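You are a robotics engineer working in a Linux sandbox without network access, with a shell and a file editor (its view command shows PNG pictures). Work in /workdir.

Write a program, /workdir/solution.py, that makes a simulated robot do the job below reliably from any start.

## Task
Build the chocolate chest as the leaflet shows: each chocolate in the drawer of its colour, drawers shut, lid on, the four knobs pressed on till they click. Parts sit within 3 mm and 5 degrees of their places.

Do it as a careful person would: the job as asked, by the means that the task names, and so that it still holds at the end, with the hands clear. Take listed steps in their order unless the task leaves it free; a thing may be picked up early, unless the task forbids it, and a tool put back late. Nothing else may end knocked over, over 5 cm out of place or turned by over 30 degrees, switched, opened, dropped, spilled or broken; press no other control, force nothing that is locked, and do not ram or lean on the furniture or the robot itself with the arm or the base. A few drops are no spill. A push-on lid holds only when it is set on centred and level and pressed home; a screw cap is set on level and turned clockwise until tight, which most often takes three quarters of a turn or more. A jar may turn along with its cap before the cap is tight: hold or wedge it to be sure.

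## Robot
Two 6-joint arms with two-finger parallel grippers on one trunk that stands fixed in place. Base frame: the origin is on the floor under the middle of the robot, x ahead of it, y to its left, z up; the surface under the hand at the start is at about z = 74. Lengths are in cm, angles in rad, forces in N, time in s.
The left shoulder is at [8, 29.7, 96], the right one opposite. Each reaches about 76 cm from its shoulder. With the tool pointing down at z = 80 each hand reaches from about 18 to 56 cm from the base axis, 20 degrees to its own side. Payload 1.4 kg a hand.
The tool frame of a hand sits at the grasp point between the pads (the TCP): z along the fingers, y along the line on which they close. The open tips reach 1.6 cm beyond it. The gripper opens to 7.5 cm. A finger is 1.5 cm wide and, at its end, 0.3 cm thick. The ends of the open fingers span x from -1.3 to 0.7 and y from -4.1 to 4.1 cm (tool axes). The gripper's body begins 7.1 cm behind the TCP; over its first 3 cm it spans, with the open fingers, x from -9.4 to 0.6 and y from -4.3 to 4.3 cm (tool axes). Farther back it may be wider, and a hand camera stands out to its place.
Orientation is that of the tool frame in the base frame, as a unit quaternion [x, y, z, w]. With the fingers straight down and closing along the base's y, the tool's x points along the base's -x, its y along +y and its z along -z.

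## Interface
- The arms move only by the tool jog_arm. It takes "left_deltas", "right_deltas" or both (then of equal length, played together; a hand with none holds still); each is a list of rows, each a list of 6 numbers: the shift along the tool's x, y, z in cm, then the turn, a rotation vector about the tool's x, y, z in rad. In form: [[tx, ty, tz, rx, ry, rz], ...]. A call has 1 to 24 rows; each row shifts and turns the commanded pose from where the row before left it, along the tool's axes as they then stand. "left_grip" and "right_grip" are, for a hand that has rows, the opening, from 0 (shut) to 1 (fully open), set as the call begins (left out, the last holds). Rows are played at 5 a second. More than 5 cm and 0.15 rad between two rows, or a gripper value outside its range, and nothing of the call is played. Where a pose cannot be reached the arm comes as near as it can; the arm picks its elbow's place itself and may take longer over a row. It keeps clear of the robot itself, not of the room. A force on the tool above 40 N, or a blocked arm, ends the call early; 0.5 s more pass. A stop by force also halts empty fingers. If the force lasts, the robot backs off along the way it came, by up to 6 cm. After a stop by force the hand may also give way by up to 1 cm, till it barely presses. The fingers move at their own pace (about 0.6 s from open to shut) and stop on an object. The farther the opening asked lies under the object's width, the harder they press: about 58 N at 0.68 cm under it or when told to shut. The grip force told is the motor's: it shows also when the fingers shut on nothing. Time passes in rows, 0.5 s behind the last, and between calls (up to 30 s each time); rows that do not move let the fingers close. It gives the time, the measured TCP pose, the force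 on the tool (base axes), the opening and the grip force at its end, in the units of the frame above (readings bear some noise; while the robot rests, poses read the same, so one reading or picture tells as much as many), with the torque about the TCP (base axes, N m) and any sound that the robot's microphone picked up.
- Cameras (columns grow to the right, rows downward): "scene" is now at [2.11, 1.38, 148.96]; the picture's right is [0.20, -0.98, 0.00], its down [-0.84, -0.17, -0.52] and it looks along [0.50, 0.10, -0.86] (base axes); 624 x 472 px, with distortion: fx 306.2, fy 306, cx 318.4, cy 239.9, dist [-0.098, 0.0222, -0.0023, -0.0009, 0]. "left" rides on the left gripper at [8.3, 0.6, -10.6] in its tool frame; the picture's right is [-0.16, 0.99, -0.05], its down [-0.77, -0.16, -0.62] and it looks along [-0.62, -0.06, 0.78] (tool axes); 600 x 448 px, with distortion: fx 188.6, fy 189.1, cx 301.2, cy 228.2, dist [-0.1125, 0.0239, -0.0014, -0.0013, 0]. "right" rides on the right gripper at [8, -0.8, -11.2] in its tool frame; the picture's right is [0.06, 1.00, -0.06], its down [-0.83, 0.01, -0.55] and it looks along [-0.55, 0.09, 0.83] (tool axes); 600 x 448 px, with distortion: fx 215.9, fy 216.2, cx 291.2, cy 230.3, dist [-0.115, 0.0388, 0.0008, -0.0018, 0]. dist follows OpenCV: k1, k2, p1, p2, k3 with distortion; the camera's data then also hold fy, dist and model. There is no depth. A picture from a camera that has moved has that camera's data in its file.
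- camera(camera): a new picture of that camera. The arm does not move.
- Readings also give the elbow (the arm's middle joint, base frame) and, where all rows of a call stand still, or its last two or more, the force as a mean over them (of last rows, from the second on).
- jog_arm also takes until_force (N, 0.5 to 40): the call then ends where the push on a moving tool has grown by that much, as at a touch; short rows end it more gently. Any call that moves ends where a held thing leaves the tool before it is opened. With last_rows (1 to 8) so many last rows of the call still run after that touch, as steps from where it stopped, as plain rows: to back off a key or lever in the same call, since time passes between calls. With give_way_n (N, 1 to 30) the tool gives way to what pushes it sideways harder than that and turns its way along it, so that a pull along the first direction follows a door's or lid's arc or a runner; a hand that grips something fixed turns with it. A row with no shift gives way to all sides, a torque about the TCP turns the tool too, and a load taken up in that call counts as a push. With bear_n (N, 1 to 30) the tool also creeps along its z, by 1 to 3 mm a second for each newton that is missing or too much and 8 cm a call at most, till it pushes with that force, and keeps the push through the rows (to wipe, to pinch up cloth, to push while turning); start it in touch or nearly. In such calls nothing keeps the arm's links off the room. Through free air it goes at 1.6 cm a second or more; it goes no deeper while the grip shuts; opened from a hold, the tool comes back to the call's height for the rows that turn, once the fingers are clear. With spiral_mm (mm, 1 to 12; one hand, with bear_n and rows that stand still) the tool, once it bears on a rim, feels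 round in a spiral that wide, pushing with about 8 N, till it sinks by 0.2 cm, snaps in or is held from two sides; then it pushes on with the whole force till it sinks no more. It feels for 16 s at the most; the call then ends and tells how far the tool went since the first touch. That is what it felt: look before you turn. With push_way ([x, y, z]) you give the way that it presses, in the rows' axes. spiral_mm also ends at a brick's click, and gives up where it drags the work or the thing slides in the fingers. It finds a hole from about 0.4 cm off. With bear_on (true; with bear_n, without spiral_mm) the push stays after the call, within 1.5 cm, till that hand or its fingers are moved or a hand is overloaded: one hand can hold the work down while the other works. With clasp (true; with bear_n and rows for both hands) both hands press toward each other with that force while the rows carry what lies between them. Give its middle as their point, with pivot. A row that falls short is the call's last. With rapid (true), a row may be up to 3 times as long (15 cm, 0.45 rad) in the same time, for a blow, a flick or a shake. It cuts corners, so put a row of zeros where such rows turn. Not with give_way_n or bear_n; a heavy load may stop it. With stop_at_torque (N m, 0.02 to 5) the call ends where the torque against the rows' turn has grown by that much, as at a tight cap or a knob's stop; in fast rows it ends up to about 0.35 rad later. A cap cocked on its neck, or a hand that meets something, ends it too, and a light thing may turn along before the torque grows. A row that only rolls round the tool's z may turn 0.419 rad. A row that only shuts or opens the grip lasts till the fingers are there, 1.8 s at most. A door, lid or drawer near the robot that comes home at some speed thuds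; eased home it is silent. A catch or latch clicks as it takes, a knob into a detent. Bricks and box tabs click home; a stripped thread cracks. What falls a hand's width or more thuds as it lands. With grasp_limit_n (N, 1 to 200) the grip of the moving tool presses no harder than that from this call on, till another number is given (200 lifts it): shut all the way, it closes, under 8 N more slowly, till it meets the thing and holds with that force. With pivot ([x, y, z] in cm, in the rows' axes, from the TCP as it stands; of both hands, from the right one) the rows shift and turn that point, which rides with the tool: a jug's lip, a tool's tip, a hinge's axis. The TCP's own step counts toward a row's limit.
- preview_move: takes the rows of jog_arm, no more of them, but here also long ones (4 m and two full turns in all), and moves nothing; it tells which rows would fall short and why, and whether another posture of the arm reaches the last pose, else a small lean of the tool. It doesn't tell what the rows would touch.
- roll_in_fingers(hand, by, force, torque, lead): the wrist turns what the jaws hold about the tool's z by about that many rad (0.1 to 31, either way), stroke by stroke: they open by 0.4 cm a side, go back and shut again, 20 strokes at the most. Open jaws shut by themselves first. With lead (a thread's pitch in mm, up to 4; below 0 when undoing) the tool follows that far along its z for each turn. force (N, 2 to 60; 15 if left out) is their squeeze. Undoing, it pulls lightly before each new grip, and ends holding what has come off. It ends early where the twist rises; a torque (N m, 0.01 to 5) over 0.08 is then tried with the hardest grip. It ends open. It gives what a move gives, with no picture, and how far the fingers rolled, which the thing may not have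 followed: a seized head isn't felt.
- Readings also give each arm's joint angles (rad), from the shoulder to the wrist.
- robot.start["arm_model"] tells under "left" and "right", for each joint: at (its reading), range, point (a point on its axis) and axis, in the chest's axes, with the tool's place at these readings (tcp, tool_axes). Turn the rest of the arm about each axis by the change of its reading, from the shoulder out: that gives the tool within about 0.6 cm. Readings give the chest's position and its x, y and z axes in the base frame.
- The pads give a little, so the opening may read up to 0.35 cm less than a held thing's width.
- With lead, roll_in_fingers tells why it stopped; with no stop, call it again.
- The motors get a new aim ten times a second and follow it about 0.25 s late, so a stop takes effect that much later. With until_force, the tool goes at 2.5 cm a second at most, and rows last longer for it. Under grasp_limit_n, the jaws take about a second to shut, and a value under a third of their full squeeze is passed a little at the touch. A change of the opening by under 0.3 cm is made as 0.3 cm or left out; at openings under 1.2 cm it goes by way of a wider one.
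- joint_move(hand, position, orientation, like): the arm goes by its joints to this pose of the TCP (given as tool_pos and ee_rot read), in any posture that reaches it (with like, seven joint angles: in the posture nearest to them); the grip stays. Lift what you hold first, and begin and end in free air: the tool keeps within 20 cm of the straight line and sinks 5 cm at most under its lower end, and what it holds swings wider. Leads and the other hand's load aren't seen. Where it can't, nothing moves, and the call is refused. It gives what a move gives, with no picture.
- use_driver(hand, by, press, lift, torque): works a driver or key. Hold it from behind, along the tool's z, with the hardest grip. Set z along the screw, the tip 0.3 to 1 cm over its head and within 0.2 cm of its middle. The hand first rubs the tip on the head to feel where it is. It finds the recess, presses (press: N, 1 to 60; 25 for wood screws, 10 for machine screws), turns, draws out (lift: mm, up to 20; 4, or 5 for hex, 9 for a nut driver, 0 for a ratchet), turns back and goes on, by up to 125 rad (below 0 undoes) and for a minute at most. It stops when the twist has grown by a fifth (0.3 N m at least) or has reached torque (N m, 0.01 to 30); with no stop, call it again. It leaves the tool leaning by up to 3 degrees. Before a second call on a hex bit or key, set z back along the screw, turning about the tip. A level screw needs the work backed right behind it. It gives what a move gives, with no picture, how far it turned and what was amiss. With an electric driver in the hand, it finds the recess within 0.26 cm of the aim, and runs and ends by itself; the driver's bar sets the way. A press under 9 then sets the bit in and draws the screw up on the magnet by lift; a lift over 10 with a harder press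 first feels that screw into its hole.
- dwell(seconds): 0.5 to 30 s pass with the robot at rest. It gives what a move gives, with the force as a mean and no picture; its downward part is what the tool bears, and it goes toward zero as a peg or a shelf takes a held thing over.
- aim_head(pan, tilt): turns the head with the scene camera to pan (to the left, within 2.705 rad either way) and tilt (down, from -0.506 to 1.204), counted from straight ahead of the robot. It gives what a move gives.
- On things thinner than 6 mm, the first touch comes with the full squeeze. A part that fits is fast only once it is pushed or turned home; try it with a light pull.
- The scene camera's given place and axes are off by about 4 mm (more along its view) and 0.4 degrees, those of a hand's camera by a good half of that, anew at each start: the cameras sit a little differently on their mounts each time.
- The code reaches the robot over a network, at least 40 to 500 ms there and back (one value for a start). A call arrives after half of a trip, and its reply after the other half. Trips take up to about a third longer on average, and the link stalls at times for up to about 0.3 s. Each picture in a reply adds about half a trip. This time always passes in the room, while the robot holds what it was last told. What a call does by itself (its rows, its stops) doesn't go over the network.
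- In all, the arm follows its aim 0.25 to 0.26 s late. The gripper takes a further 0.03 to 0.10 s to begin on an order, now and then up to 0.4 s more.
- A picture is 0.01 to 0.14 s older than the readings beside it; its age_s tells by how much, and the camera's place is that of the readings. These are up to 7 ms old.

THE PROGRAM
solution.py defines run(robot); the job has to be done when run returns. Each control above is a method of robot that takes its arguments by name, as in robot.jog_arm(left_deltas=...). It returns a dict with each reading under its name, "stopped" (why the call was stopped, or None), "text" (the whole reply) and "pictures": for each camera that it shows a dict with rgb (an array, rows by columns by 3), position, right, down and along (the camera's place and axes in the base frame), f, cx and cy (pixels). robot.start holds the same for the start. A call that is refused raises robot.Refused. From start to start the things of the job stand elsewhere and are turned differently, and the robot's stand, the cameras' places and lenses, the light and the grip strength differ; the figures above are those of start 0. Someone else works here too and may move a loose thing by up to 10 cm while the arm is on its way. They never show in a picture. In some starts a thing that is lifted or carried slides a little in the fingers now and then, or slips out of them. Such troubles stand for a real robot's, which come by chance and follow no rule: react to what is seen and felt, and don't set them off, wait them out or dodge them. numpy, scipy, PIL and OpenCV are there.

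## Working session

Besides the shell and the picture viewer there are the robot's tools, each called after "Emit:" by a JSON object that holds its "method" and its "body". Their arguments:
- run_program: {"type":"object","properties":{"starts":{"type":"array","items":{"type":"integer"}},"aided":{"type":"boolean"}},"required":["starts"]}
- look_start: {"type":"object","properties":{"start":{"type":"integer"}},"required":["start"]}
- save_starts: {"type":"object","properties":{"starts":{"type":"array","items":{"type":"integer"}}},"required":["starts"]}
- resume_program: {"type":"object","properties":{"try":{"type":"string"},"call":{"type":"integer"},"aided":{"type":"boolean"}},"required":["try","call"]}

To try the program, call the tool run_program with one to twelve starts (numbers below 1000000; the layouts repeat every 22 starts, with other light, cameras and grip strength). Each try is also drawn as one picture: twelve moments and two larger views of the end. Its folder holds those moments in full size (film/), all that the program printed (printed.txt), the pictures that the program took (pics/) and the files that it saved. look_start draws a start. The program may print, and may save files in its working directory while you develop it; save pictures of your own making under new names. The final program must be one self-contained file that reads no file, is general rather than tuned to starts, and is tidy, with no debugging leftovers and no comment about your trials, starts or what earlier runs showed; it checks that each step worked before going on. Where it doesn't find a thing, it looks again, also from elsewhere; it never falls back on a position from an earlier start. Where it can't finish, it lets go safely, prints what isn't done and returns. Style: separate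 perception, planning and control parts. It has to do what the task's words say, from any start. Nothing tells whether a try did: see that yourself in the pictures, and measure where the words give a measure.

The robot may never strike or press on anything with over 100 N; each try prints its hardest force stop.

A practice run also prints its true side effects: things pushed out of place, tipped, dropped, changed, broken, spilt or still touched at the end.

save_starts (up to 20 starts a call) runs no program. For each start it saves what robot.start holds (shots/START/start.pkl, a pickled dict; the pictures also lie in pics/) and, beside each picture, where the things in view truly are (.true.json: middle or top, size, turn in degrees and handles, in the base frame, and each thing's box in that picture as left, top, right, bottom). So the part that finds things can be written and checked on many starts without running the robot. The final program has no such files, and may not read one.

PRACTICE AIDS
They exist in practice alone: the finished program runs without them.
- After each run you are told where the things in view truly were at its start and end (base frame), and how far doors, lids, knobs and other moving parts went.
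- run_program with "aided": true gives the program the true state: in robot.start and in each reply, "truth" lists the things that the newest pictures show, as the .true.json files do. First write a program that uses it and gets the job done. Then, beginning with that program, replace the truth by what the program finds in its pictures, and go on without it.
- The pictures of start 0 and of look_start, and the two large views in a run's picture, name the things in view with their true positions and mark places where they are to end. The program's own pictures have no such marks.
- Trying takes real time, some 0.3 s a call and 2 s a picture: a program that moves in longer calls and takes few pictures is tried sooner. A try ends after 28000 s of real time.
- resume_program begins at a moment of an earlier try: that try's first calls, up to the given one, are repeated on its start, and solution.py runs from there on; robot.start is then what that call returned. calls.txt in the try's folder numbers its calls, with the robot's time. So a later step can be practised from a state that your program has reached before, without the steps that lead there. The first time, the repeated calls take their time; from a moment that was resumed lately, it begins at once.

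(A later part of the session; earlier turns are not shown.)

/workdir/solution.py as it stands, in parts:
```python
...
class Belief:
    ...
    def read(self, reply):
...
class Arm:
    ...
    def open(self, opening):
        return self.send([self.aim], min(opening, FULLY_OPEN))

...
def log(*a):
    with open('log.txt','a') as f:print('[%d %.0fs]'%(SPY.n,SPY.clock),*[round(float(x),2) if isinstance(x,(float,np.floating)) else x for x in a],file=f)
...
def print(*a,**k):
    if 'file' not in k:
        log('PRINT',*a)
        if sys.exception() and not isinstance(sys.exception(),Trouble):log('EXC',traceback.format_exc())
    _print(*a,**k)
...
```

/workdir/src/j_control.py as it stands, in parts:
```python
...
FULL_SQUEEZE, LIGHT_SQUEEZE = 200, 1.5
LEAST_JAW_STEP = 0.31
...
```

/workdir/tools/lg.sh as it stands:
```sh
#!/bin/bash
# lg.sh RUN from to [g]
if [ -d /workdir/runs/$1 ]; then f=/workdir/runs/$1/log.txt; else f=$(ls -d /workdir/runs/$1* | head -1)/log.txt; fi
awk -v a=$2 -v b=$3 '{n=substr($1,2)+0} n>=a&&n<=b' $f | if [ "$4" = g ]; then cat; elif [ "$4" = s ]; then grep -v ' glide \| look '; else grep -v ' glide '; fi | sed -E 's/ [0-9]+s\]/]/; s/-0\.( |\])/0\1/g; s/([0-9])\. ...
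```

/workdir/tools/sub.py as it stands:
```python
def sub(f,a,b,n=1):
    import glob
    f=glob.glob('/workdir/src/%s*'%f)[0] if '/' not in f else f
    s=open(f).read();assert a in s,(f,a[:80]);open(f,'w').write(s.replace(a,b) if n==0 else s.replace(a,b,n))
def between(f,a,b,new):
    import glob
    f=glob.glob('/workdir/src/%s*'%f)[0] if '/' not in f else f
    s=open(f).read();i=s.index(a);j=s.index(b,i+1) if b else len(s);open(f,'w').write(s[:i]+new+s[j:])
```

```bash
cd /workdir && tools/lg.sh 099_start1075 660 760 g; sed -n '675,740p' runs/099_start1075/calls.txt | cut -c1-220
```

```text
[660] glide l True left [-0.4 1 -0.3 -0.1 1 -0.2] aim-q [-2 1 3 -5 2 0] way [0 0 1 -1 0 -1] dq [-5 5 -12 8 18 4] q2 -0.33
[661] look l [0.3 0 -0.3 0 -0.1 0.1] 6 | purple choc 1 1.00 1.00 0.92 [0 0 0.1 0 -0.1 0] | purple drawer 1 0.78 0.95 0.35 [0 -0.1 0.1 0 0 -0.1] | carcass 1 0.90 0.77 0.54 [0 0 0 0 0 0]
[661] STEER purple choc [-0.07 0.45] True [0.4 -1.1 0.3] [0.4 -1.1 0.3] F [1 -1 0]
[662] glide l True left [-1.2 1.1 2 -0.1 -0.1 -0.3] aim-q [-7 11 -3 -7 5 7] way [-1 1 0 -1 1 1] dq [1 1 -10 8 -2 -3] q2 -0.33
[663] look l [0.2 0.6 0.1 0 0 0] 6 | purple choc 1 1.00 1.00 0.85 [0 0 0.1 0 0 0] | purple drawer 1 0.73 0.95 0.32 [0 -0.1 0.1 0 0 -0.1] | carcass 1 0.90 0.80 0.55 [0 0 0 0 0 0]
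[663] STEER purple choc [0 0.2] True [-1.5 -1.3 -1.8] [-1.5 -1.3 -1.8] F [0 1 0]
[665] glide l True left [-0.4 -2.1 -1.1 0.5 0.1 -0.2] aim-q [-3 -14 -19 14 1 2] way [0 -1 -1 1 0 0] dq [1 3 -1 9 0 -2] q2 -0.39
[666] look l [0.9 -0.9 -0.3 0 0 0.2] 6 | purple choc 1 0.91 1.00 0.92 [1.3 -0.8 1.2 0.3 0.4 -0.1] | purple drawer 1 0.86 0.96 0.51 [-0.1 0 0.1 0 0 0] | carcass 1 0.82 0.76 0.56 [0 0 0 0 0 0]
[666] INSERTED purple choc [-1 -1.2 1.2 0.6 0.1 -95.1]
[666] TRUE purple choc [-1.7 -1.4 1.4] 0
[667] CHECKPOINT 8
[671] SURVEY missing [] wall [0.13 -0.99 0 58.38] off []
[671] PICK blue choc right round [0 0 1.6] 42 0 at [56.2 -5.8 0] 1 up [0 0 1]
[675] look r [0.9 -0.2 -0.3 0.1 0 0.1] 4 | blue choc 1 1.00 1.00 1.00 [-1.4 0.7 0 0 0 0.1]
[677] look r [0.3 0.3 0 0 -0.1 0.1] 3 | blue choc 1 1.00 1.00 1.00 [0 -0.3 0 0 0 0.1]
[678] glide r True left [0.6 -1.5 -1.1 0.3 0 -0.1] aim-q [7 17 -16 -6 0 3] way [1 1 -1 -1 0 1] dq [-1 3 -7 4 3 -4] q2 0.03
[679] glide r nudge left [-6 -0.4 -1.3 -0.2 -1.4 -0.2] aim-q [2 21 -4 19 6 -1] way [0 1 0 1 1 0] dq [-1 7 -6 21 -8 -4] q2 0.03
[680] glide r nudge left [-1.5 -0.2 -1.2 -0.3 -0.6 -0.3] aim-q [2 23 -7 16 1 3] way [0 1 0 1 0 1] dq [-1 5 -9 11 -7 -7] q2 0.04
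[681] glide r nudge left [3.2 0.5 0.6 -0.3 0.1 0.2] aim-q [2 17 -5 1 0 9] way [0 1 0 0 0 1] dq [-1 -2 -9 7 -8 1] q2 0.04
[687] gap 2.61 of 2.73 18.2
[688] STOP stopped in row 1 (right hand): the held thing left the tool; the commanded pose is now the measured one
[690] PRINT Setback: the blue choc has slipped out.
[694] SURVEY missing ['blue choc'] wall [0.13 -0.99 0 58.38] off []
[695] SURVEY missing ['blue choc'] wall [0.13 -0.99 0 58.38] off []
[695] LOOKAT [57 -7 76]
[699] look r [1.2 0.1 0.1 -0.1 -0.2 0.2] 4
[699] FIND blue choc True 1.6 [56.5 -7.8 1.4] -159 up [0 1 0] 010:2.04 001:1.64 00-1:1.64 1s true (0.6, -79.0, 0)
[699] LOOKAT [56 -7 76]
[704] look r [1.3 0.3 -1 0.2 0 0.1] 4 | blue choc 1 0.65 0.97 1.00 [0.9 0 0.2 0 1.2 0]
[704] FIND blue choc True 1.51 [56.4 -7.8 1.4] -158 up [0 1 0] 010:1.97 00-1:1.61 001:1.57 1s true (0.6, -79.0, 0)
[706] PICK blue choc left round [0 0.1 1.11] -40 0 at [56.4 -7.8 1.4] -158 up [0 1 0]
[710] look l [-1.1 0 0.8 0 -0.1 -0.1] 4 | blue choc 1 0.54 0.90 1.00 [-4.7 0 6.1 0 -0.7 0]
[710] FIND blue choc True 1.28 [55.5 -4.7 1.4] 28 up [0 1 0] 001:2.17 00-1:1.98 010:1.98 1s true (1.6, -79.0, 0)
[710] PICK blue choc left round [0 0.11 0.9] 130 0 at [55.5 -4.7 1.4] 28 up [0 1 0]
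[712] look l [-0.2 -0.6 -0.2 0.1 0 -0.1] 4 | blue choc 1 0.50 0.93 1.00 [-0.2 0 1.6 0 -0.8 0]
[712] FIND blue choc True 1.58 [56.5 -6.7 0] 0 up [0 0 1] 001:2.04 010:2.0 00-1:1.95 1s true (0.8, -79.0, 0)
[712] PICK blue choc left round [0 0 1.6] 42 0 at [56.5 -6.7 0] 0 up [0 0 1]
[715] look l [-0.7 -0.3 0 0.1 0 -0.1] 2 | blue choc 1 0.98 1.00 1.00 [0.3 -0.3 0 0 0 0.8]
[715] FIND blue choc True 1.71 [56.5 -6.7 0] 1 up [0 0 1] 001:2.25 00-1:2.08 010:2.04 1s true (0.8, -79.0, 0)
[717] look l [-0.4 -0.4 -0.1 0.1 0 0] 1 | blue choc 1 0.92 1.00 1.00 [0.1 -0.1 0 0 0 -0.1]
[717] FIND blue choc True 1.76 [56.5 -6.7 0] 1 up [0 0 1] 001:2.24 00-1:2.07 010:2.03 1s true (0.7, -79.0, 0)
[718] glide l True left [-0.1 0.5 -0.2 1.3 0.3 -0.5] aim-q [-2 16 -11 -5 -6 4] way [0 1 -1 0 -1 1] dq [-6 -9 22 -20 28 -3] q2 -0.67
[721] gap 2.72 of 2.73 2.5
[722] glide l True left [-3.8 0.3 -1.1 -0.1 -1 0.1] aim-q [-2 -19 0 10 0 0] way [0 -1 0 1 0 0] dq [3 11 -16 23 0 0] q2 -0.67
[723] look l [-0.5 -0.5 -0.3 0.2 0.1 -0.1] 3 | blue choc 1 0.79 1.00 1.00 [0.6 -0.8 1.3 0.2 0 -0.1]
[723] SETDOWN blue choc [36 24] 30 [0 0 1]
[726] look l [0.4 0.4 0.4 -0.1 -0.1 0.2] 4 | blue choc 1 0.78 1.00 1.00 [0.1 -0.1 -0.1 0.1 0 0]
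[727] glide l True left [3.4 -0.9 -1.8 0.2 0.3 -0.2] aim-q [6 10 -2 -4 -2 3] way [1 1 1 -1 0 1] dq [-3 4 -11 1 3 -3] q2 1.17
[728] glide l nudge left [0 1.4 -0.6 0 -0.6 -0.1] aim-q [0 11 -5 2 1 6] way [1 1 0 1 0 1] dq [-9 0 -10 20 5 3] q2 1.17
[729] glide l True left [-1 0.1 0.3 0 -0.7 0.1] aim-q [-4 9 -5 -3 -4 -2] way [-1 1 0 -1 0 0] dq [3 -4 -7 23 1 1] q2 1.17
[731] glide l True left [-0.5 -0.4 0.7 0 -0.2 0.5] aim-q [0 -12 2 13 -2 -8] way [0 -1 1 1 0 -1] dq [7 -4 -1 9 -3 6] q2 1.20
[734] SURVEY missing ['blue choc'] wall [0.13 -0.99 0 58.38] off []
[734] LOOKAT [36 24 76]
[737] look l [0 0.1 -0.8 0.1 0 0] 6
[737] FIND blue choc True 1.42 [36 24 0] 0 up [0 0 1] 010:1.88 001:1.8 00-1:1.73 1s true (1.1, -47.0, 0)
[737] LOOKAT [36 24 76]
[740] look l [0.5 -0.3 -0.1 0.1 0.1 0.1] 4 | blue choc 1 0.59 0.92 1.00 [0 0.1 0 0 0 1.5]
[740] FIND blue choc True 1.52 [36.7 23.2 1.4] -120 up [0 1 0] 010:1.93 001:1.63 00-1:1.47 1s true (0.7, -47.0, 0)
[740] PICK blue choc left round [0 0.11 1.1] -50 0 at [36.7 23.2 1.4] -120 up [0 1 0]
[743] look l [0.3 0.1 -0.1 0 0.1 0.1] 5 | blue choc 1 0.47 0.95 1.00 [-4.3 0 5.3 0 2.5 0]
[743] FIND blue choc True 1.64 [35.8 24.1 0] 1 up [0 0 1] 001:2.19 00-1:2.06 010:1.98 1s true (1.0, -47.0, 0)
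[743] PICK blue choc left round [0 0 1.6] 0 0 at [35.8 24.1 0] 1 up [0 0 1]
[746] look l [-0.1 0.4 -0.4 -0.1 0 0] 6 | blue choc 1 0.62 0.95 1.00 [-1 0.4 0 0 0 -0.5]
[746] FIND blue choc True 1.46 [35.7 24.1 0] 0 up [0 0 1] 001:2.07 010:1.92 00-1:1.77 1s true (1.0, -47.0, 0)
[748] look l [0.2 -0.1 -0.2 0.1 0 0] 4 | blue choc 1 0.58 0.97 1.00 [-0.1 0.1 0 0 0 -0.6]
[748] FIND blue choc True 1.45 [35.7 24.1 0] 0 up [0 0 1] 001:2.07 00-1:1.99 010:1.92 1s true (1.0, -47.0, 0)
[749] glide l True left [-0.2 -1 0.5 0.3 -0.1 0] aim-q [-4 14 1 -2 1 -9] way [-1 1 1 -1 0 -1] dq [3 -1 -2 4 4 -1] q2 0.36
[752] gap 2.66 of 2.73 3.5
[753] glide l True left [-4.1 -0.1 -1 0 -0.6 0] aim-q [-1 -13 -7 7 1 -2] way [0 -1 -1 1 0 0] dq [3 -1 9 3 1 0] q2 0.33
[754] look l [0.3 0.2 0.1 -0.1 -0.1 0.1] 4 | blue choc 1 0.46 0.98 0.97 [-0.2 0.4 -0.1 0.4 0 0.1]
[759] look l [0.4 0.5 0.1 -0.1 0.1 0.1] 6 | carcass 1 0.86 0.87 0.71 [0 -0.1 0 0 0 0] | blue choc 1 0.45 1.00 0.96 [0.3 0.1 0 0.3 -0.2 0.1]
[760] look l [0 -0.2 0 0 0 0] 7 | blue choc 1 0.45 1.00 0.97 [0.2 0 -0.1 0.1 -0.1 0.1] | blue drawer 1 0.73 0.90 0.53 [0.1 -2.1 0.1 0 0 -0.1] | carcass 1 0.92 0.90 0.50 [0 -0.1 0 0 0 0]
675 1149.2 s camera
676 1151.4 s jog_arm
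677 1151.8 s camera
678 1153.7 s jog_arm
679 1155.6 s jog_arm
680 1157.5 s jog_arm
681 1159.4 s jog_arm
682 1160.5 s jog_arm
683 1161.8 s jog_arm
684 1162.9 s jog_arm
685 1164.0 s jog_arm
686 1165.3 s jog_arm
687 1166.4 s jog_arm
688 1167.3 s jog_arm
689 1168.4 s joint_move
690 1169.7 s jog_arm
691 1170.7 s joint_move
692 1176.5 s jog_arm
693 1178.6 s jog_arm
694 1179.0 s camera
695 1179.8 s camera
696 1181.3 s joint_move
697 1187.1 s jog_arm
698 1188.6 s jog_arm
699 1189.0 s camera
700 1191.3 s joint_move
701 1192.5 s jog_arm
702 1195.2 s jog_arm
703 1196.8 s jog_arm
704 1197.1 s camera
705 1202.2 s joint_move
706 1208.1 s jog_arm
707 1209.2 s joint_move
708 1215.0 s jog_arm
709 1217.8 s jog_arm
710 1218.1 s camera
711 1224.0 s jog_arm
712 1224.3 s camera
713 1228.3 s joint_move
714 1230.2 s jog_arm
715 1230.6 s camera
716 1233.5 s jog_arm
717 1233.8 s camera
718 1236.3 s jog_arm
719 1237.5 s jog_arm
720 1238.6 s jog_arm
721 1239.7 s jog_arm
722 1241.9 s jog_arm
723 1242.2 s camera
724 1243.7 s joint_move
725 1248.0 s jog_arm
726 1248.4 s camera
727 1250.5 s jog_arm
728 1252.3 s jog_arm
729 1253.9 s jog_arm
730 1255.2 s jog_arm
731 1256.8 s jog_arm
732 1257.9 s joint_move
733 1263.0 s jog_arm
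734 1263.3 s camera
735 1264.8 s joint_move
736 1269.5 s jog_arm
737 1269.8 s camera
738 1272.1 s joint_move
739 1275.7 s jog_arm
740 1276.0 s camera
```

```bash
cd /workdir && tools/lg.sh 099_start1086 392 420 g; grep -h ' gap ' runs/09[5-9]*/log.txt runs/08*/log.txt | awk '$6>2.4 && $6<2.9 {print $4, $6, $7, $4-$6}' | sort -k3 -n | awk '{a[NR]=$0} END{print NR; for(i=1;i<=NR;i+=int(NR/25)) print a[i]; for(i=NR-15;i<=NR;i++) print a[i]}'; cat dev/hooks.py | head -150
```

```text
[393] look l [-0.7 0.1 -0.8 0.2 0.1 0] 8 | green drawer 1 0.71 0.82 0.99 [0.1 0.9 0 0.1 0 0.2] | carcass 1 0.71 0.88 0.72 [-0.2 0.5 0 0 0 -0.1]
[393] SHUT green drawer [0.1 0.9 0 0.1 0 0.2]
[393] TRUE green drawer [-0.6 -0.4 0.4] 90
[394] CHECKPOINT 2
[398] SURVEY missing [] wall [-0.04 -1 0 56.72] off []
[398] PICK red choc left round [0 0 1.6] 42 0 at [60.9 17 0] 4 up [0 0 1]
[402] look l [0.5 -0.5 -1.2 0.3 0.3 -0.3] 3 | red choc 1 0.76 0.90 1.00 [0.1 0 0 0 0 -1.5]
[404] look l [-0.4 0 -0.3 0.1 -0.1 0] 3 | red choc 1 1.00 0.87 1.00 [0 0 0 0 0 -0.3]
[405] glide l True left [0.8 -0.3 0.3 -0.1 0 -0.2] aim-q [1 15 -14 -9 -8 -10] way [0 1 -1 -1 -1 -1] dq [3 -1 -2 3 -1 -4] q2 -0.12
[411] gap 2.38 of 2.52 17.6
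[412] STOP stopped in row 1 (left hand): the held thing left the tool; the commanded pose is now the measured one
[414] PRINT Setback: the red choc has slipped out.
[418] SURVEY missing ['red choc'] wall [-0.04 -1 0 56.72] off []
[419] SURVEY missing ['red choc'] wall [-0.04 -1 0 56.72] off []
[419] LOOKAT [61 17 76]
279
2.74 2.73 1.6 0.01
2.51 2.53 2.0 -0.02
2.69 2.7 2.3 -0.01
2.47 2.49 2.6 -0.02
2.77 2.82 2.7 -0.05
2.57 2.59 2.9 -0.02
2.79 2.85 3.0 -0.06
2.45 2.5 3.2 -0.05
2.46 2.51 3.3 -0.05
2.76 2.81 3.4 -0.05
2.67 2.73 3.5 -0.06
2.46 2.5 3.7 -0.04
2.42 2.49 3.9 -0.07
2.74 2.81 4.0 -0.07
2.42 2.5 4.2 -0.08
2.41 2.49 4.4 -0.08
2.41 2.5 4.5 -0.09
2.76 2.85 4.6 -0.09
2.62 2.69 4.8 -0.07
2.51 2.59 4.9 -0.08
2.63 2.7 5.0 -0.07
2.77 2.82 5.1 -0.05
2.62 2.73 5.3 -0.11
2.77 2.85 5.6 -0.08
2.42 2.49 6.2 -0.07
2.64 2.7 7.0 -0.06
2.39 2.48 6.1 -0.09
2.42 2.49 6.2 -0.07
2.63 2.69 6.4 -0.06
2.43 2.51 6.5 -0.08
2.64 2.72 6.6 -0.08
2.41 2.48 6.8 -0.07
2.41 2.49 6.8 -0.08
2.41 2.5 6.8 -0.09
2.63 2.7 6.8 -0.07
2.63 2.7 6.8 -0.07
2.41 2.49 7.0 -0.08
2.45 2.55 7.0 -0.1
2.64 2.7 7.0 -0.06
2.41 2.49 7.3 -0.08
2.38 2.52 17.6 -0.14
2.61 2.73 18.2 -0.12

import pickle,os,time,sys,traceback
class Spy:
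    def __init__(s,robot):s.r=robot;s.start=robot.start;s.Refused=robot.Refused;s.n=0;s.clock=robot.start.get('clock',0);s.truth=None
    def __getattr__(s,k):
        if k.startswith('__'):raise AttributeError(k)
        def f(**kw):
            s.n+=1
            try:r=getattr(s.r,k)(**kw)
            except s.Refused as e:s.n-=1;log('REFUSED',k,e);raise
            s.clock=r.get('clock',s.clock);s.truth=r.get('truth',s.truth) if k=='camera' else s.truth
            if k!='camera':s.last=r
            if k=='camera':s.sum=int(np.asarray(r['pictures'][kw['camera']]['rgb']).sum(dtype='i8'))
            if r.get('stopped'):log('STOP',r['stopped'][:150])
            extra=[l for l in r['text'].split('\n') if l and not l.startswith(('clock','left','right','chest','head'))]
            if extra and k!='camera' and not r.get('stopped') and not (len(extra)==1 and 'stops so far' in extra[0]):log('TEXT',' | '.join(extra)[:260])
            return r
        return f
SPY=None
def log(*a):
    with open('log.txt','a') as f:print('[%d %.0fs]'%(SPY.n,SPY.clock),*[round(float(x),2) if isinstance(x,(float,np.floating)) else x for x in a],file=f)
def mm(T):return (untwist(T)*([10]*3+[57.3]*3)).round(1)
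_track=track
def track(view,focus=(),**kw):
    B=view.belief;C0=view.camera()[0];before={p:p.local.copy() for p in focus}
    _track(view,focus,**kw)
    if view.name!='scene':
        log('look',view.name[0],mm(inv(C0)@view.camera()[0]),sum(f.good for f in view.fits.values()),*['| %s %s'%(p.name,'%d %.2f %.2f %.2f %s'%(f.good,f.support,f.fill,f.shown,mm(inv(before[p])@p.local)) if (f:=view.fits.get(p)) else 'unseen') for p in dict.fromkeys(focus)])
    dump(view,focus)
def dump(view,focus):
    B=view.belief;os.makedirs('ov',exist_ok=True)
    placed=view.bodies()
    pickle.dump((view.name,view.lens.gain,view.told,inv(view.camera()[0])@pose(Z*(B.table+MAT)),B.arms[view.name].gap if view.name!='scene' else 0,
        [((k.kind,k.flavour) if isinstance(k,Part) else k,T,s,view.confirms(k),k in view.fits,k in focus) for k,(sh,T,s) in placed.items() if isinstance(k,Part) or k==view.name],SPY.sum,view.camera()[0],SPY.truth),open('ov/%03d.pkl'%SPY.n,'wb'))
def wrap_method(cls,name,pre=None,post=None):
    f=getattr(cls,name)
    def g(s,*a,**k):
        if pre:pre(s,*a,**k)
        r=f(s,*a,**k)
        if post:post(s,r,*a,**k)
        return r
    g.__name__=name;setattr(cls,name,g)
wrap_method(Worker,'approach',lambda s,a,p,g:log('PICK',p.name,a.hand,g.style,g.point,g.pitch,round(57.3*norm(rot_log(g.lean))),'at',where(s.belief,p)))
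wrap_method(Worker,'take_hold',lambda s,a,p,g:log('gap',a.gap,'of',g.width*s.belief.scale,SPY.last[a.hand+'_grasp_force']))
wrap_method(Worker,'set_down',lambda s,a,p,T:log('SETDOWN',p.name,T[:2,3].round(),round(math.degrees(yaw_of(T))),T[2,:3].round(1)))
wrap_method(Observer,'survey',None,lambda s,r:log('SURVEY missing',[p.name for p in s.belief.parts if not p.located],'wall',s.belief.walls[0],'off',offs(s.belief)))
wrap_method(Observer,'look_at',lambda s,p,*a,**k:log('LOOKAT',p.round()))
def where(B,p):
    T=B.pose(p);return '%s %d up %s'%((T[:3,3]-Z*B.table).round(1),math.degrees(yaw_of(T)),T[2,:3].round(1))
def offs(B):
    L=parse_truth(SPY.truth or []);out=[]
    for p in B.located():
        m=apply(B.pose(p),p.shape.middle*B.scale);c=[(norm(m-t['centre']),T) for k,T,t in L if k==p.name]
        if c:
            d,T=min(c,key=lambda x:x[0]);a=0 if p.is_round else abs(math.degrees(wrap(yaw_of(T)-yaw_of(B.pose(p)),math.pi*(1+(p.kind=='carcass')))))
            if d>1.5 or a>12:out.append('%s %.1f %d'%(p.name,d,a))
    return out
_mo=make_out
def make_out(view,part,table,spot=None):
    t=time.process_time();r=_mo(view,part,table,spot);seen={}
    for g in sorted(part.glimpses[0] if part.glimpses else [],key=lambda g:-g.score):seen.setdefault('askew' if g.askew else '%d%d%d'%tuple(g.pose[2,:3].round()),round(float(g.score),2))
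    m=apply(view.belief.pose(part),part.shape.middle);tr=sorted([(round(float(norm(m-t['centre'])),1),t['yaw'],t['tilt']) for k,T,t in parse_truth(SPY.truth or []) if k==part.name])[:1]
    log('FIND',part.name,r,*([view.fits[part].merit,where(view.belief,part)] if r else []),*['%s:%s'%x for x in seen.items()],'%.0fs'%(time.process_time()-t),'true',*tr)
    dump(view,[part])
    return r
def true_seat(job,step):
    L=parse_truth(SPY.truth or []);B=job.belief;C=[T for k,T,t in L if k=='carcass']
    if not C:return
    want=B.scaled(step.seat) if step.parent is job.carcass else B.scaled([s.seat for s in job.steps if s.part is step.parent][0])@B.scaled(step.seat)
    want=apply(want,step.part.shape.middle*B.scale)
    c=[((apply(inv(C[0]),t['centre'])-want)*10,t['tilt']) for k,T,t in L if k==step.part.name]
    if c:e,t=min(c,key=lambda x:norm(x[0]));log('TRUE',step.part.name,e.round(1),t)
def _steer(s,r,arm,p,par,local,pts,step):
    pl=s.place_on(par,local);R=s.belief.pose(par)[:3,:3];k=s.belief.scale
    e=(apply(s.belief.pose(p),pts*k)-apply(pl,pts*k))@R*10
    log('STEER',p.name,step.offset[1:3,3],r,e[0].round(1),e[-1].round(1),'F',np.round(SPY.last[arm.hand+'_ft_force']))
wrap_method(Fitter,'steer',None,_steer)
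wrap_method(Fitter,'insert',None,lambda s,r,st:log('INSERTED',st.part.name,mm(inv(s.belief.scaled(st.seat))@st.part.local)))
wrap_method(Fitter,'push_home',None,lambda s,r,st:log('SHUT',st.part.name,mm(inv(s.belief.scaled(st.seat))@st.part.local)))
wrap_method(Builder,'fit',None,lambda s,r,st:true_seat(s,st))
wrap_method(Arm,'relax',lambda s:log('RELAX',s.hand,((s.aim-s.q)*1000).round()))
def _glide(s,r,poses,*a,**k):
    q=s.motors(poses[-1])
    log('  glide',s.hand[0],r,'left',mm(inv(poses[-1])@s.tool),'aim-q',((s.aim-s.q)*1000).round().astype(int),'way',getattr(s,'way',np.zeros(6)).astype(int),'dq',None if q is None else ((q-s.q)*1000).round().astype(int),'q2 %.2f'%s.q[2])
wrap_method(Arm,'glide',None,_glide)
wrap_method(Arm,'nudge',None,lambda s,r,T,c:_glide(s,'nudge',[T]))
_print=print
def print(*a,**k):
    if 'file' not in k:
        log('PRINT',*a)
        if sys.exception() and not isinstance(sys.exception(),Trouble):log('EXC',traceback.format_exc())
    _print(*a,**k)
def checkpoint(job,name):
    job.arms['left'].send([job.arms['left'].aim]);job.link.robot=None
    class P(pickle.Pickler):
        def persistent_id(s,o):
            return o.__name__ if isinstance(o,type) and globals().get(o.__name__) is o and (o is Step or o.__module__==Part.__module__) else None
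    f='/workdir/ck/%.1f_%.2f.pkl'%(SPY.clock,SPY.last['left_tool_pos'][0]);P(open(f,'wb')).dump((job,name,SPY.n))
    job.link.robot=SPY
    log('CHECKPOINT',name)
def refresh(job):
    for p in job.belief.parts:p.shape=shape_of(p.kind,p.flavour);[p.__dict__.setdefault(k,v) for k,v in vars(Part(p.kind,p.flavour)).items()]
    d=[s.part.flavour for s in job.steps if s.part.kind=='drawer'];job.steps=job.leaflet_steps([d[1],d[0],d[3],d[2]])
def restore(robot):
    import glob
    class U(pickle.Unpickler):
        def persistent_load(s,n):return globals()[n]
    key=lambda f:(lambda c,x:abs(c-robot.start['clock'])+5*abs(x-robot.start['left_tool_pos'][0]))(*map(float,os.path.basename(f)[:-4].split('_')))
    f=globals().get('FORCE_CK') or min(sorted(glob.glob('/workdir/ck/*.pkl'),key=os.path.getmtime)[::-1],key=key);job,name,SPY.n=U(open(f,'rb')).load();log('RESTORED',f,name,key(f))
    job.link.robot=SPY;refresh(job)
    return job,name
def run(robot):
    global SPY
    SPY=Spy(robot);t0=time.process_time()
    job,name=restore(robot) if robot.start.get('clock',0)>1 else (Builder(SPY),None)
    try:experiment(job,name)
    except Exception:
        log(traceback.format_exc());_print(traceback.format_exc()[-700:])
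    _print('cpu %.0f calls %d'%(time.process_time()-t0,SPY.n))
_clasp=clasp
def clasp(rest,forces):
    r=_clasp(rest,forces);log('CLASP',norm(list(forces.values())[0]),r,next(iter(rest)).link.clicks,*[mm(inv(forward(a.hand,q))@forward(a.hand,a.q)) for a,q in rest.items()],*[np.round(SPY.last[h+'_ft_force']) for h in HANDS]);return r
_rl=read_leaflet
def read_leaflet(v):
    r=_rl(v);log('LEAFLET',[(''.join(c[0] for c in o),round(s,2)) for o,s in Counter(r).most_common(2)]);return r
```

```bash
cd /workdir && cat > /tmp/gs.py <<'E'
import glob,re
rows=[]
for f in sorted(glob.glob('runs/0[6-9]*/log.txt')+glob.glob('runs/1*/log.txt')):
    L=open(f).read().split('\n');
    for i,l in enumerate(L):
        m=re.match(r'\[(\d+) \d+s\] gap (\S+) of (\S+) (\S+)',l)
        if m and 2.3<float(m[3])<2.95:
            p=int(re.match(r'\[(\d+)',L[i-1])[1])
            rows.append((int(m[1])-p,float(m[2]),float(m[3]),float(m[4]),f[5:-8],int(m[1])))
from collections import Counter
print(Counter(r[0] for r in rows))
for r in rows:
    if r[0]>3:print(r,round(r[1]-r[2],2))
E
python3 /tmp/gs.py
cat > /tmp/probe3.py <<'E'
def run(robot):
    h='right'
    def shut(limit, opening):
        r = robot.jog_arm(**{h+'_deltas':[[0]*6], h+'_grip':opening/7.5}, grasp_limit_n=limit)
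        print(limit, round(opening,3), r[h+'_finger_gap'], r[h+'_grasp_force'], r['stopped'], r['clock'], r[h+'_ft_force'],[l for l in r['text'].split('\n') if l and not l.startswith(('clock','left','right','chest','head'))])
        return r[h+'_finger_gap']
    w=2.73
    for under in (0.05,0.13):
        shut(200,w+1.15); g=shut(200,w+0.31-under); shut(1.5,g-0.31)
        r=robot.dwell(seconds=1.0); print('  dwell',r[h+'_finger_gap'], r[h+'_grasp_force'])
E
cp /tmp/probe3.py solution.py; grep -n 'FULLY_OPEN' src/*.py | head -3
```

```text
Counter({3: 232, 1: 206, 6: 17, 4: 1, 12: 1})
(6, 2.42, 2.49, 6.2, '084_start1039', 308) -0.07
(6, 2.74, 2.79, 1.8, '084_start1040', 431) -0.05
(6, 2.67, 2.69, 3.6, '084_start1050', 304) -0.02
(6, 2.6, 2.69, 5.1, '084_start1050', 621) -0.09
(4, 2.62, 2.73, 5.3, '085_start1041', 541) -0.11
(6, 2.76, 2.81, 3.2, '086_start1044', 75) -0.05
(6, 2.46, 2.5, 2.7, '086_start1046', 569) -0.04
(6, 2.77, 2.82, 3.5, '096_start1057', 739) -0.05
(6, 2.45, 2.55, 7.0, '096_start1058', 612) -0.1
(6, 2.64, 2.72, 6.6, '096_start1063', 269) -0.08
(6, 2.71, 2.81, 5.6, '096_start1066', 78) -0.1
(6, 2.77, 2.83, 2.2, '099_start1067', 334) -0.06
(6, 2.54, 2.59, 2.6, '099_start1070', 350) -0.05
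(6, 2.63, 2.7, 6.8, '099_start1072', 614) -0.07
(6, 2.82, 2.85, 2.6, '099_start1074', 78) -0.03
(6, 2.61, 2.73, 18.2, '099_start1075', 687) -0.12
(6, 2.41, 2.5, 6.8, '099_start1076', 625) -0.09
(6, 2.38, 2.52, 17.6, '099_start1086', 411) -0.14
(12, 2.24, 2.53, 5.9, '099_start1086', 489) -0.29
src/h_planning.py:8:FULLY_OPEN = 7.5
src/h_planning.py:205:    return min(grasp.width * scale + (spare or grasp.spare), FULLY_OPEN)
src/h_planning.py:438:                and room.clearance(q, FULLY_OPEN, limit=room_needed + 0.1) > room_needed):
```

Emit:
{"method": "resume_program", "body": {"try": "099_start1075", "call": 681}}

```text
start 1075: the program ran to its end; ended at 1171 s after 8 calls; force stops 0; side effects: blue sweet is still touched; picture: runs/100_start1075/film.png
truly, at the start (base frame, cm): chest carcass middle [50.0, 13.1, 79.3], turned -41.0 degrees; gold divider middle [55.4, 47.4, 77.1], turned 8.0 degrees; white shelf insert middle [36.2, 50.1, 76.6], turned 56.0 degrees; gold bow lid middle [49.6, -31.3, 76.3], turned -148.0 degrees; red paper drawer middle [48.9, 40.1, 76.4], turned 94.0 degrees; red foil chocolate middle [46.2, -5.2, 75.9], turned -160.0 degrees; green paper drawer middle [49.0, 31.4, 76.4], turned -58.0 degrees; green foil chocolate middle [52.8, 0.1, 75.9], turned -1.0 degrees; blue paper drawer middle [60.4, 35.7, 76.4], turned 114.0 degrees; blue foil chocolate middle [55.7, -6.5, 75.9], turned -86.0 degrees; purple paper drawer middle [68.5, 15.4, 76.4], turned -99.0 degrees; purple foil chocolate middle [66.8, -5.6, 75.9], turned 14.0 degrees; gold drawer knob middle [35.1, 8.4, 75.7], turned 148.0 degrees; gold drawer knob middle [38.9, 15.0, 75.7], turned -27.0 degrees; gold drawer knob middle [36.9, -4.1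, 75.7], turned -82.0 degrees; gold drawer knob middle [69.1, 7.8, 75.7], turned 14.0 degrees
truly, at the end (base frame, cm): chest carcass middle [39.7, -4.6, 79.3], turned -135.0 degrees; gold divider middle [39.9, -4.8, 77.3], turned -135.0 degrees; white shelf insert middle [39.9, -4.8, 81.0], turned 45.0 degrees; gold bow lid middle [45.7, -36.1, 76.3], turned -148.0 degrees; red paper drawer middle [41.8, -2.3, 77.2], turned -135.0 degrees; red foil chocolate middle [42.0, -2.3, 77.0], turned 119.0 degrees; green paper drawer middle [37.4, -6.8, 77.2], turned -135.0 degrees; green foil chocolate middle [37.5, -7.0, 77.0], turned 79.0 degrees; blue paper drawer middle [41.9, -2.2, 81.0], turned -135.0 degrees; blue foil chocolate middle [55.6, -6.4, 75.9], turned -85.0 degrees; purple paper drawer middle [37.4, -6.7, 81.0], turned -135.0 degrees; purple foil chocolate middle [37.6, -6.7, 80.8], turned 140.0 degrees; gold drawer knob middle [29.5, 13.1, 75.7], turned 147.0 degrees; gold drawer knob middle [38.9, 15.0, 75.7], turned -27.0 degrees; gold drawer knob middle [49.6, -12.6, 75.7], turned -83.0 degrees; gold drawer knob middle [69.1, 7.8, 75.7], turned 14.0 degrees
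200 3.88 3.85 0.0 None 1160.5 [-1.1, -0.3, 0.6] []
200 2.99 2.95 0.0 None 1161.8 [-1.4, -0.7, 0.1] []
1.5 2.64 2.7 1.8 None 1162.9 [-1.0, 0.0, 2.0] []
  dwell 2.7 1.9
200 3.88 3.91 0.0 None 1166.2 [-0.6, 0.4, 0.3] []
200 2.91 2.9 0.1 None 1167.6 [-0.9, 0.6, 0.5] []
1.5 2.59 2.66 4.5 None 1169.1 [0.3, -0.3, 0.5] []
  dwell 2.66 3.7
```

```bash
cd /workdir && cat > /tmp/probe3.py <<'E'
def run(robot):
    h='right'
    def shut(limit, opening,p=True):
        r = robot.jog_arm(**{h+'_deltas':[[0]*6], h+'_grip':opening/7.5}, grasp_limit_n=limit)
        return r[h+'_finger_gap'], r[h+'_grasp_force']
    def dw():
        r=robot.dwell(seconds=0.5); return r[h+'_finger_gap'], r[h+'_grasp_force']
    for d in (0.2,0.27,0.31,0.35,0.38,0.41,0.44,0.48):
        out=[]
        for k in range(3):
            shut(200,5.5);a=shut(200,4.5);b=shut(1.5,4.5-d);c=dw();out.append((round(4.5-a[0],2),round(4.5-b[0],2),round(4.5-c[0],2)))
        print('air',d,out)
    w=2.73
    for under in (0.05,0.09,0.13,0.17,0.21):
        out=[]
        for k in range(5):
            shut(200,w+1.15); a=shut(200,w+0.31-under); b=shut(1.5,w-under);c=dw();out.append((round(a[0]-(w+0.31-under),2),*b,c[1]))
        print(under,out)
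E
cp /tmp/probe3.py solution.py
```

```text
(no output)
```

Emit:
{"method": "resume_program", "body": {"try": "099_start1075", "call": 681}}

```text
start 1075: the program ran to its end; ended at 1427 s after 196 calls; force stops 0; side effects: blue sweet broken; picture: runs/101_start1075/film.png
truly, at the start (base frame, cm): chest carcass middle [50.0, 13.1, 79.3], turned -41.0 degrees; gold divider middle [55.4, 47.4, 77.1], turned 8.0 degrees; white shelf insert middle [36.2, 50.1, 76.6], turned 56.0 degrees; gold bow lid middle [49.6, -31.3, 76.3], turned -148.0 degrees; red paper drawer middle [48.9, 40.1, 76.4], turned 94.0 degrees; red foil chocolate middle [46.2, -5.2, 75.9], turned -160.0 degrees; green paper drawer middle [49.0, 31.4, 76.4], turned -58.0 degrees; green foil chocolate middle [52.8, 0.1, 75.9], turned -1.0 degrees; blue paper drawer middle [60.4, 35.7, 76.4], turned 114.0 degrees; blue foil chocolate middle [55.7, -6.5, 75.9], turned -86.0 degrees; purple paper drawer middle [68.5, 15.4, 76.4], turned -99.0 degrees; purple foil chocolate middle [66.8, -5.6, 75.9], turned 14.0 degrees; gold drawer knob middle [35.1, 8.4, 75.7], turned 148.0 degrees; gold drawer knob middle [38.9, 15.0, 75.7], turned -27.0 degrees; gold drawer knob middle [36.9, -4.1, 75.7], turned -82.0 degrees; gold drawer knob middle [69.1, 7.8, 75.7], turned 14.0 degrees
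truly, at the end (base frame, cm): chest carcass middle [39.7, -4.6, 79.3], turned -135.0 degrees; white shelf insert middle [39.9, -4.8, 81.0], turned 45.0 degrees; gold bow lid middle [45.7, -36.1, 76.3], turned -148.0 degrees; red paper drawer middle [41.8, -2.3, 77.2], turned -135.0 degrees; green paper drawer middle [37.4, -6.8, 77.2], turned -135.0 degrees; blue paper drawer middle [41.9, -2.2, 81.0], turned -135.0 degrees; blue foil chocolate middle [55.7, -6.4, 75.9], turned -84.0 degrees; purple paper drawer middle [37.4, -6.7, 81.0], turned -135.0 degrees; purple foil chocolate middle [37.6, -6.7, 80.8], turned 140.0 degrees; gold drawer knob middle [29.5, 13.1, 75.7], turned 147.0 degrees; gold drawer knob middle [38.9, 15.0, 75.7], turned -27.0 degrees; gold drawer knob middle [49.6, -12.6, 75.7], turned -83.0 degrees; gold drawer knob middle [69.1, 7.8, 75.7], turned 14.0 degrees; blue card pack middle [86.2, -19.0, 76.4], turned -76.0 degrees; leaflet middle [85.5, 21.7, 88.0], turned -82.0 degrees
air 0.2 [(0.04, 0.14, 0.14), (0.04, 0.34, 0.34), (0.04, 0.43, 0.14)]
air 0.27 [(0.04, 0.43, 0.43), (0.04, 0.34, 0.34), (0.04, 0.34, 0.34)]
air 0.31 [(0.04, 0.34, 0.34), (0.04, 0.34, 0.34), (0.04, 0.43, 0.43)]
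air 0.35 [(0.04, 0.43, 0.43), (0.04, 0.34, 0.34), (0.04, 0.34, 0.34)]
air 0.38 [(0.04, 0.34, 0.34), (0.04, 0.34, 0.34), (0.04, 0.43, 0.43)]
air 0.41 [(0.04, 0.43, 0.43), (0.04, 0.43, 0.43), (0.04, 0.43, 0.43)]
air 0.44 [(0.04, 0.65, 0.65), (0.05, 0.34, 0.65), (0.05, 0.56, 0.67)]
air 0.48 [(-0.04, 0.56, 0.56), (-0.04, 0.56, 0.56), (-0.04, 0.67, 0.36)]
0.05 [(0.05, 2.63, 8.6, 9.2), (0.03, 2.75, 0.8, 0.5), (-0.04, 2.65, 5.8, 6.0), (-0.04, 2.7, 2.1, 2.1), (0.02, 2.66, 3.5, 3.9)]
0.09 [(0.04, 2.66, 4.1, 4.6), (0.0, 2.7, 2.0, 1.6), (-0.05, 2.65, 6.2, 7.7), (-0.02, 2.68, 2.8, 2.1), (0.04, 2.74, 2.7, 2.1)]
0.13 [(0.02, 2.68, 3.4, 2.4), (-0.01, 2.65, 7.6, 7.3), (0.02, 2.63, 19.0, 0.0), (0.02, 2.54, 0.1, 0.0), (0.02, 2.54, 0.2, 0.1)]
0.17 [(-0.04, 2.43, 0.1, 0.1), (-0.04, 2.43, 0.1, 0.1), (-0.04, 2.43, 0.1, 0.1), (-0.04, 2.43, 0.0, 0.1), (-0.04, 2.43, 0.1, 0.1)]
0.21 [(0.0, 2.54, 0.1, 0.1), (0.0, 2.43, 0.1, 0.1), (0.0, 2.43, 0.0, 0.0), (0.0, 2.43, 0.1, 0.1), (0.0, 2.43, 0.0, 0.0)]
```

```bash
cd /workdir && python3 - <<'E'
exec(open('tools/sub.py').read())
between('j','''        Jaws that are told to shut press''','''    def open(self''','''        Jaws that are told to shut press hard for a moment, whatever the limit. So they make one
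        slow step that ends at about the thing's width, again and again till they feel it.
        """
        least = width - 0.35
        while width > least:
            for spare in (1.15, LEAST_JAW_STEP - 0.02):
                self.shut(FULL_SQUEEZE, width + spare)
            self.shut(LIGHT_SQUEEZE, self.gap - LEAST_JAW_STEP)
            if self.squeeze > LIGHT_SQUEEZE:
                return True
            width = min(width - 0.01, self.gap + 0.01)
        return False

''')
E
cat tools/sub.py; sed -n '/def shut_lightly/,/def motors/p' src/j_control.py
cat > /tmp/probe3.py <<'E'
def run(robot):
    h='right'
    def shut(limit, opening,p=True):
        r = robot.jog_arm(**{h+'_deltas':[[0]*6], h+'_grip':opening/7.5}, grasp_limit_n=limit)
        return r[h+'_finger_gap'], r[h+'_grasp_force']
    for k in range(24):
        w=2.71+0.0015*k;out=[]
        for _ in range(8):
            shut(200,w+1.15); a=shut(200,w+0.29); b=shut(1.5,a[0]-0.31);out.append((a[0],*b))
            if b[1]>1.5:break
            w=min(w-0.01,b[0]+0.01)
        print(*out)
E
cp /tmp/probe3.py solution.py
```

```text
def sub(f,a,b,n=1):
    import glob
    f=glob.glob('/workdir/src/%s*'%f)[0] if '/' not in f else f
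    s=open(f).read();assert a in s,(f,a[:80]);open(f,'w').write(s.replace(a,b) if n==0 else s.replace(a,b,n))
def between(f,a,b,new):
    import glob
    f=glob.glob('/workdir/src/%s*'%f)[0] if '/' not in f else f
    s=open(f).read();i=s.index(a);j=s.index(b,i+1) if b else len(s);open(f,'w').write(s[:i]+new+s[j:])
    def shut_lightly(self, width):
        """Take hold of a frail thing; False if the fingers meet nothing.

        Jaws that are told to shut press hard for a moment, whatever the limit. So they make one
        slow step that ends at about the thing's width, again and again till they feel it.
        """
        least = width - 0.35
        while width > least:
            for spare in (1.15, LEAST_JAW_STEP - 0.02):
                self.shut(FULL_SQUEEZE, width + spare)
            self.shut(LIGHT_SQUEEZE, self.gap - LEAST_JAW_STEP)
            if self.squeeze > LIGHT_SQUEEZE:
                return True
            width = min(width - 0.01, self.gap + 0.01)
        return False

    def open(self, opening):
        return self.send([self.aim], min(opening, FULLY_OPEN))

    def motors(self, T):
```

Emit:
{"method": "resume_program", "body": {"try": "099_start1075", "call": 681}}

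```text
start 1075: the program ran to its end; ended at 1263 s after 78 calls; force stops 0; side effects: blue sweet is still touched; picture: runs/102_start1075/film.png
truly, at the start (base frame, cm): chest carcass middle [50.0, 13.1, 79.3], turned -41.0 degrees; gold divider middle [55.4, 47.4, 77.1], turned 8.0 degrees; white shelf insert middle [36.2, 50.1, 76.6], turned 56.0 degrees; gold bow lid middle [49.6, -31.3, 76.3], turned -148.0 degrees; red paper drawer middle [48.9, 40.1, 76.4], turned 94.0 degrees; red foil chocolate middle [46.2, -5.2, 75.9], turned -160.0 degrees; green paper drawer middle [49.0, 31.4, 76.4], turned -58.0 degrees; green foil chocolate middle [52.8, 0.1, 75.9], turned -1.0 degrees; blue paper drawer middle [60.4, 35.7, 76.4], turned 114.0 degrees; blue foil chocolate middle [55.7, -6.5, 75.9], turned -86.0 degrees; purple paper drawer middle [68.5, 15.4, 76.4], turned -99.0 degrees; purple foil chocolate middle [66.8, -5.6, 75.9], turned 14.0 degrees; gold drawer knob middle [35.1, 8.4, 75.7], turned 148.0 degrees; gold drawer knob middle [38.9, 15.0, 75.7], turned -27.0 degrees; gold drawer knob middle [36.9, -4.1, 75.7], turned -82.0 degrees; gold drawer knob middle [69.1, 7.8, 75.7], turned 14.0 degrees
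truly, at the end (base frame, cm): chest carcass middle [39.7, -4.6, 79.3], turned -135.0 degrees; white shelf insert middle [39.9, -4.8, 81.0], turned 45.0 degrees; gold bow lid middle [45.7, -36.1, 76.3], turned -148.0 degrees; red paper drawer middle [41.8, -2.3, 77.2], turned -135.0 degrees; green paper drawer middle [37.4, -6.8, 77.2], turned -135.0 degrees; blue paper drawer middle [41.9, -2.2, 81.0], turned -135.0 degrees; blue foil chocolate middle [55.7, -6.4, 75.9], turned -84.0 degrees; purple paper drawer middle [37.4, -6.7, 81.0], turned -135.0 degrees; purple foil chocolate middle [37.6, -6.7, 80.8], turned 140.0 degrees; gold drawer knob middle [29.5, 13.1, 75.7], turned 147.0 degrees; gold drawer knob middle [38.9, 15.0, 75.7], turned -27.0 degrees; gold drawer knob middle [49.6, -12.6, 75.7], turned -83.0 degrees; gold drawer knob middle [69.1, 7.8, 75.7], turned 14.0 degrees; blue card pack middle [86.2, -19.0, 76.4], turned -76.0 degrees; leaflet middle [85.5, 21.7, 88.0], turned -82.0 degrees
(2.95, 2.7, 1.8)
(3.01, 2.66, 4.0)
(2.97, 2.66, 4.8)
(2.95, 2.66, 4.8)
(2.95, 2.7, 1.8)
(3.01, 2.66, 3.7)
(2.97, 2.72, 2.1)
(3.02, 2.68, 3.4)
(2.99, 2.66, 4.4)
(2.97, 2.66, 4.8)
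(3.06, 2.72, 2.6)
(3.01, 2.68, 4.0)
(2.99, 2.66, 4.4)
(3.08, 2.72, 2.4)
(3.01, 2.68, 3.8)
(2.99, 2.72, 2.9)
(3.02, 2.68, 2.7)
(2.99, 2.66, 4.2)
(3.08, 2.72, 2.5)
(3.01, 2.74, 1.1) (3.04, 2.68, 2.9)
(2.99, 2.74, 1.5) (3.02, 2.68, 3.3)
(2.99, 2.66, 3.9)
(3.08, 2.72, 2.6)
(3.01, 2.68, 3.3)
```

```bash
cd /workdir && grep -n 'PRINT\|CHECKPOINT\|TRUE\|INSERTED\|SHUT' runs/099_start1074/log.txt | cut -c1-130 | head -50
```

```text
14:[41 74s] CHECKPOINT -1
138:[216 470s] INSERTED divider [ 0.2 -0.   0.2 -0.  -0.1 -0.4]
144:[229 489s] SHUT divider [ 0.3  0.   0.4  0.3  0.2 -0.2]
145:[229 489s] TRUE divider [-0.5 -4.1  8.7] 12
146:[230 491s] CHECKPOINT 0
148:[234 499s] PRINT Setback: there is no way to grasp the knob.
158:[250 535s] PRINT Setback: the left hand does not get to its place.
216:[335 704s] PRINT Setback: the carcass is not where it was.
295:[421 883s] INSERTED green drawer [  1.  -27.9  -0.2  -0.5  -0.1   0. ]
301:[431 901s] SHUT green drawer [1.2 0.4 0.  0.1 0.1 0.1]
302:[431 901s] TRUE green drawer [2.6 0.4 0.5] 90
303:[432 902s] CHECKPOINT 1
374:[511 1013s] INSERTED blue drawer [  0.5 -29.4   0.2   0.1   0.1  -0.5]
380:[524 1035s] SHUT blue drawer [ 0.3  0.8  0.   0.   0.  -0.1]
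381:[524 1035s] TRUE blue drawer [ 0.9 -0.3  0.5] 90
382:[525 1036s] CHECKPOINT 2
419:[570 1102s] INSERTED green chocolate [   0.3    1.2    1.1   -0.1   -0.5 -175.1]
420:[570 1102s] TRUE green chocolate [ 1.8  0.7 -0.3] 0
421:[571 1103s] CHECKPOINT 3
468:[627 1187s] INSERTED blue chocolate [ 0.1 -0.7  0.2  0.2 -0.1 -5. ]
469:[627 1187s] TRUE blue chocolate [ 0.3 -2.9 -0.3] 0
470:[628 1188s] CHECKPOINT 4
598:[742 1348s] PRINT Setback: the shelf does not go in.
750:[886 1553s] PRINT Setback: the shelf does not go in.
885:[1011 1721s] PRINT Setback: the shelf does not go in.
1060:[1179 1963s] PRINT Setback: the shelf does not go in.
1216:[1332 2180s] PRINT Setback: the shelf does not go in.
1217:[1332 2180s] PRINT too many setbacks in one step
```

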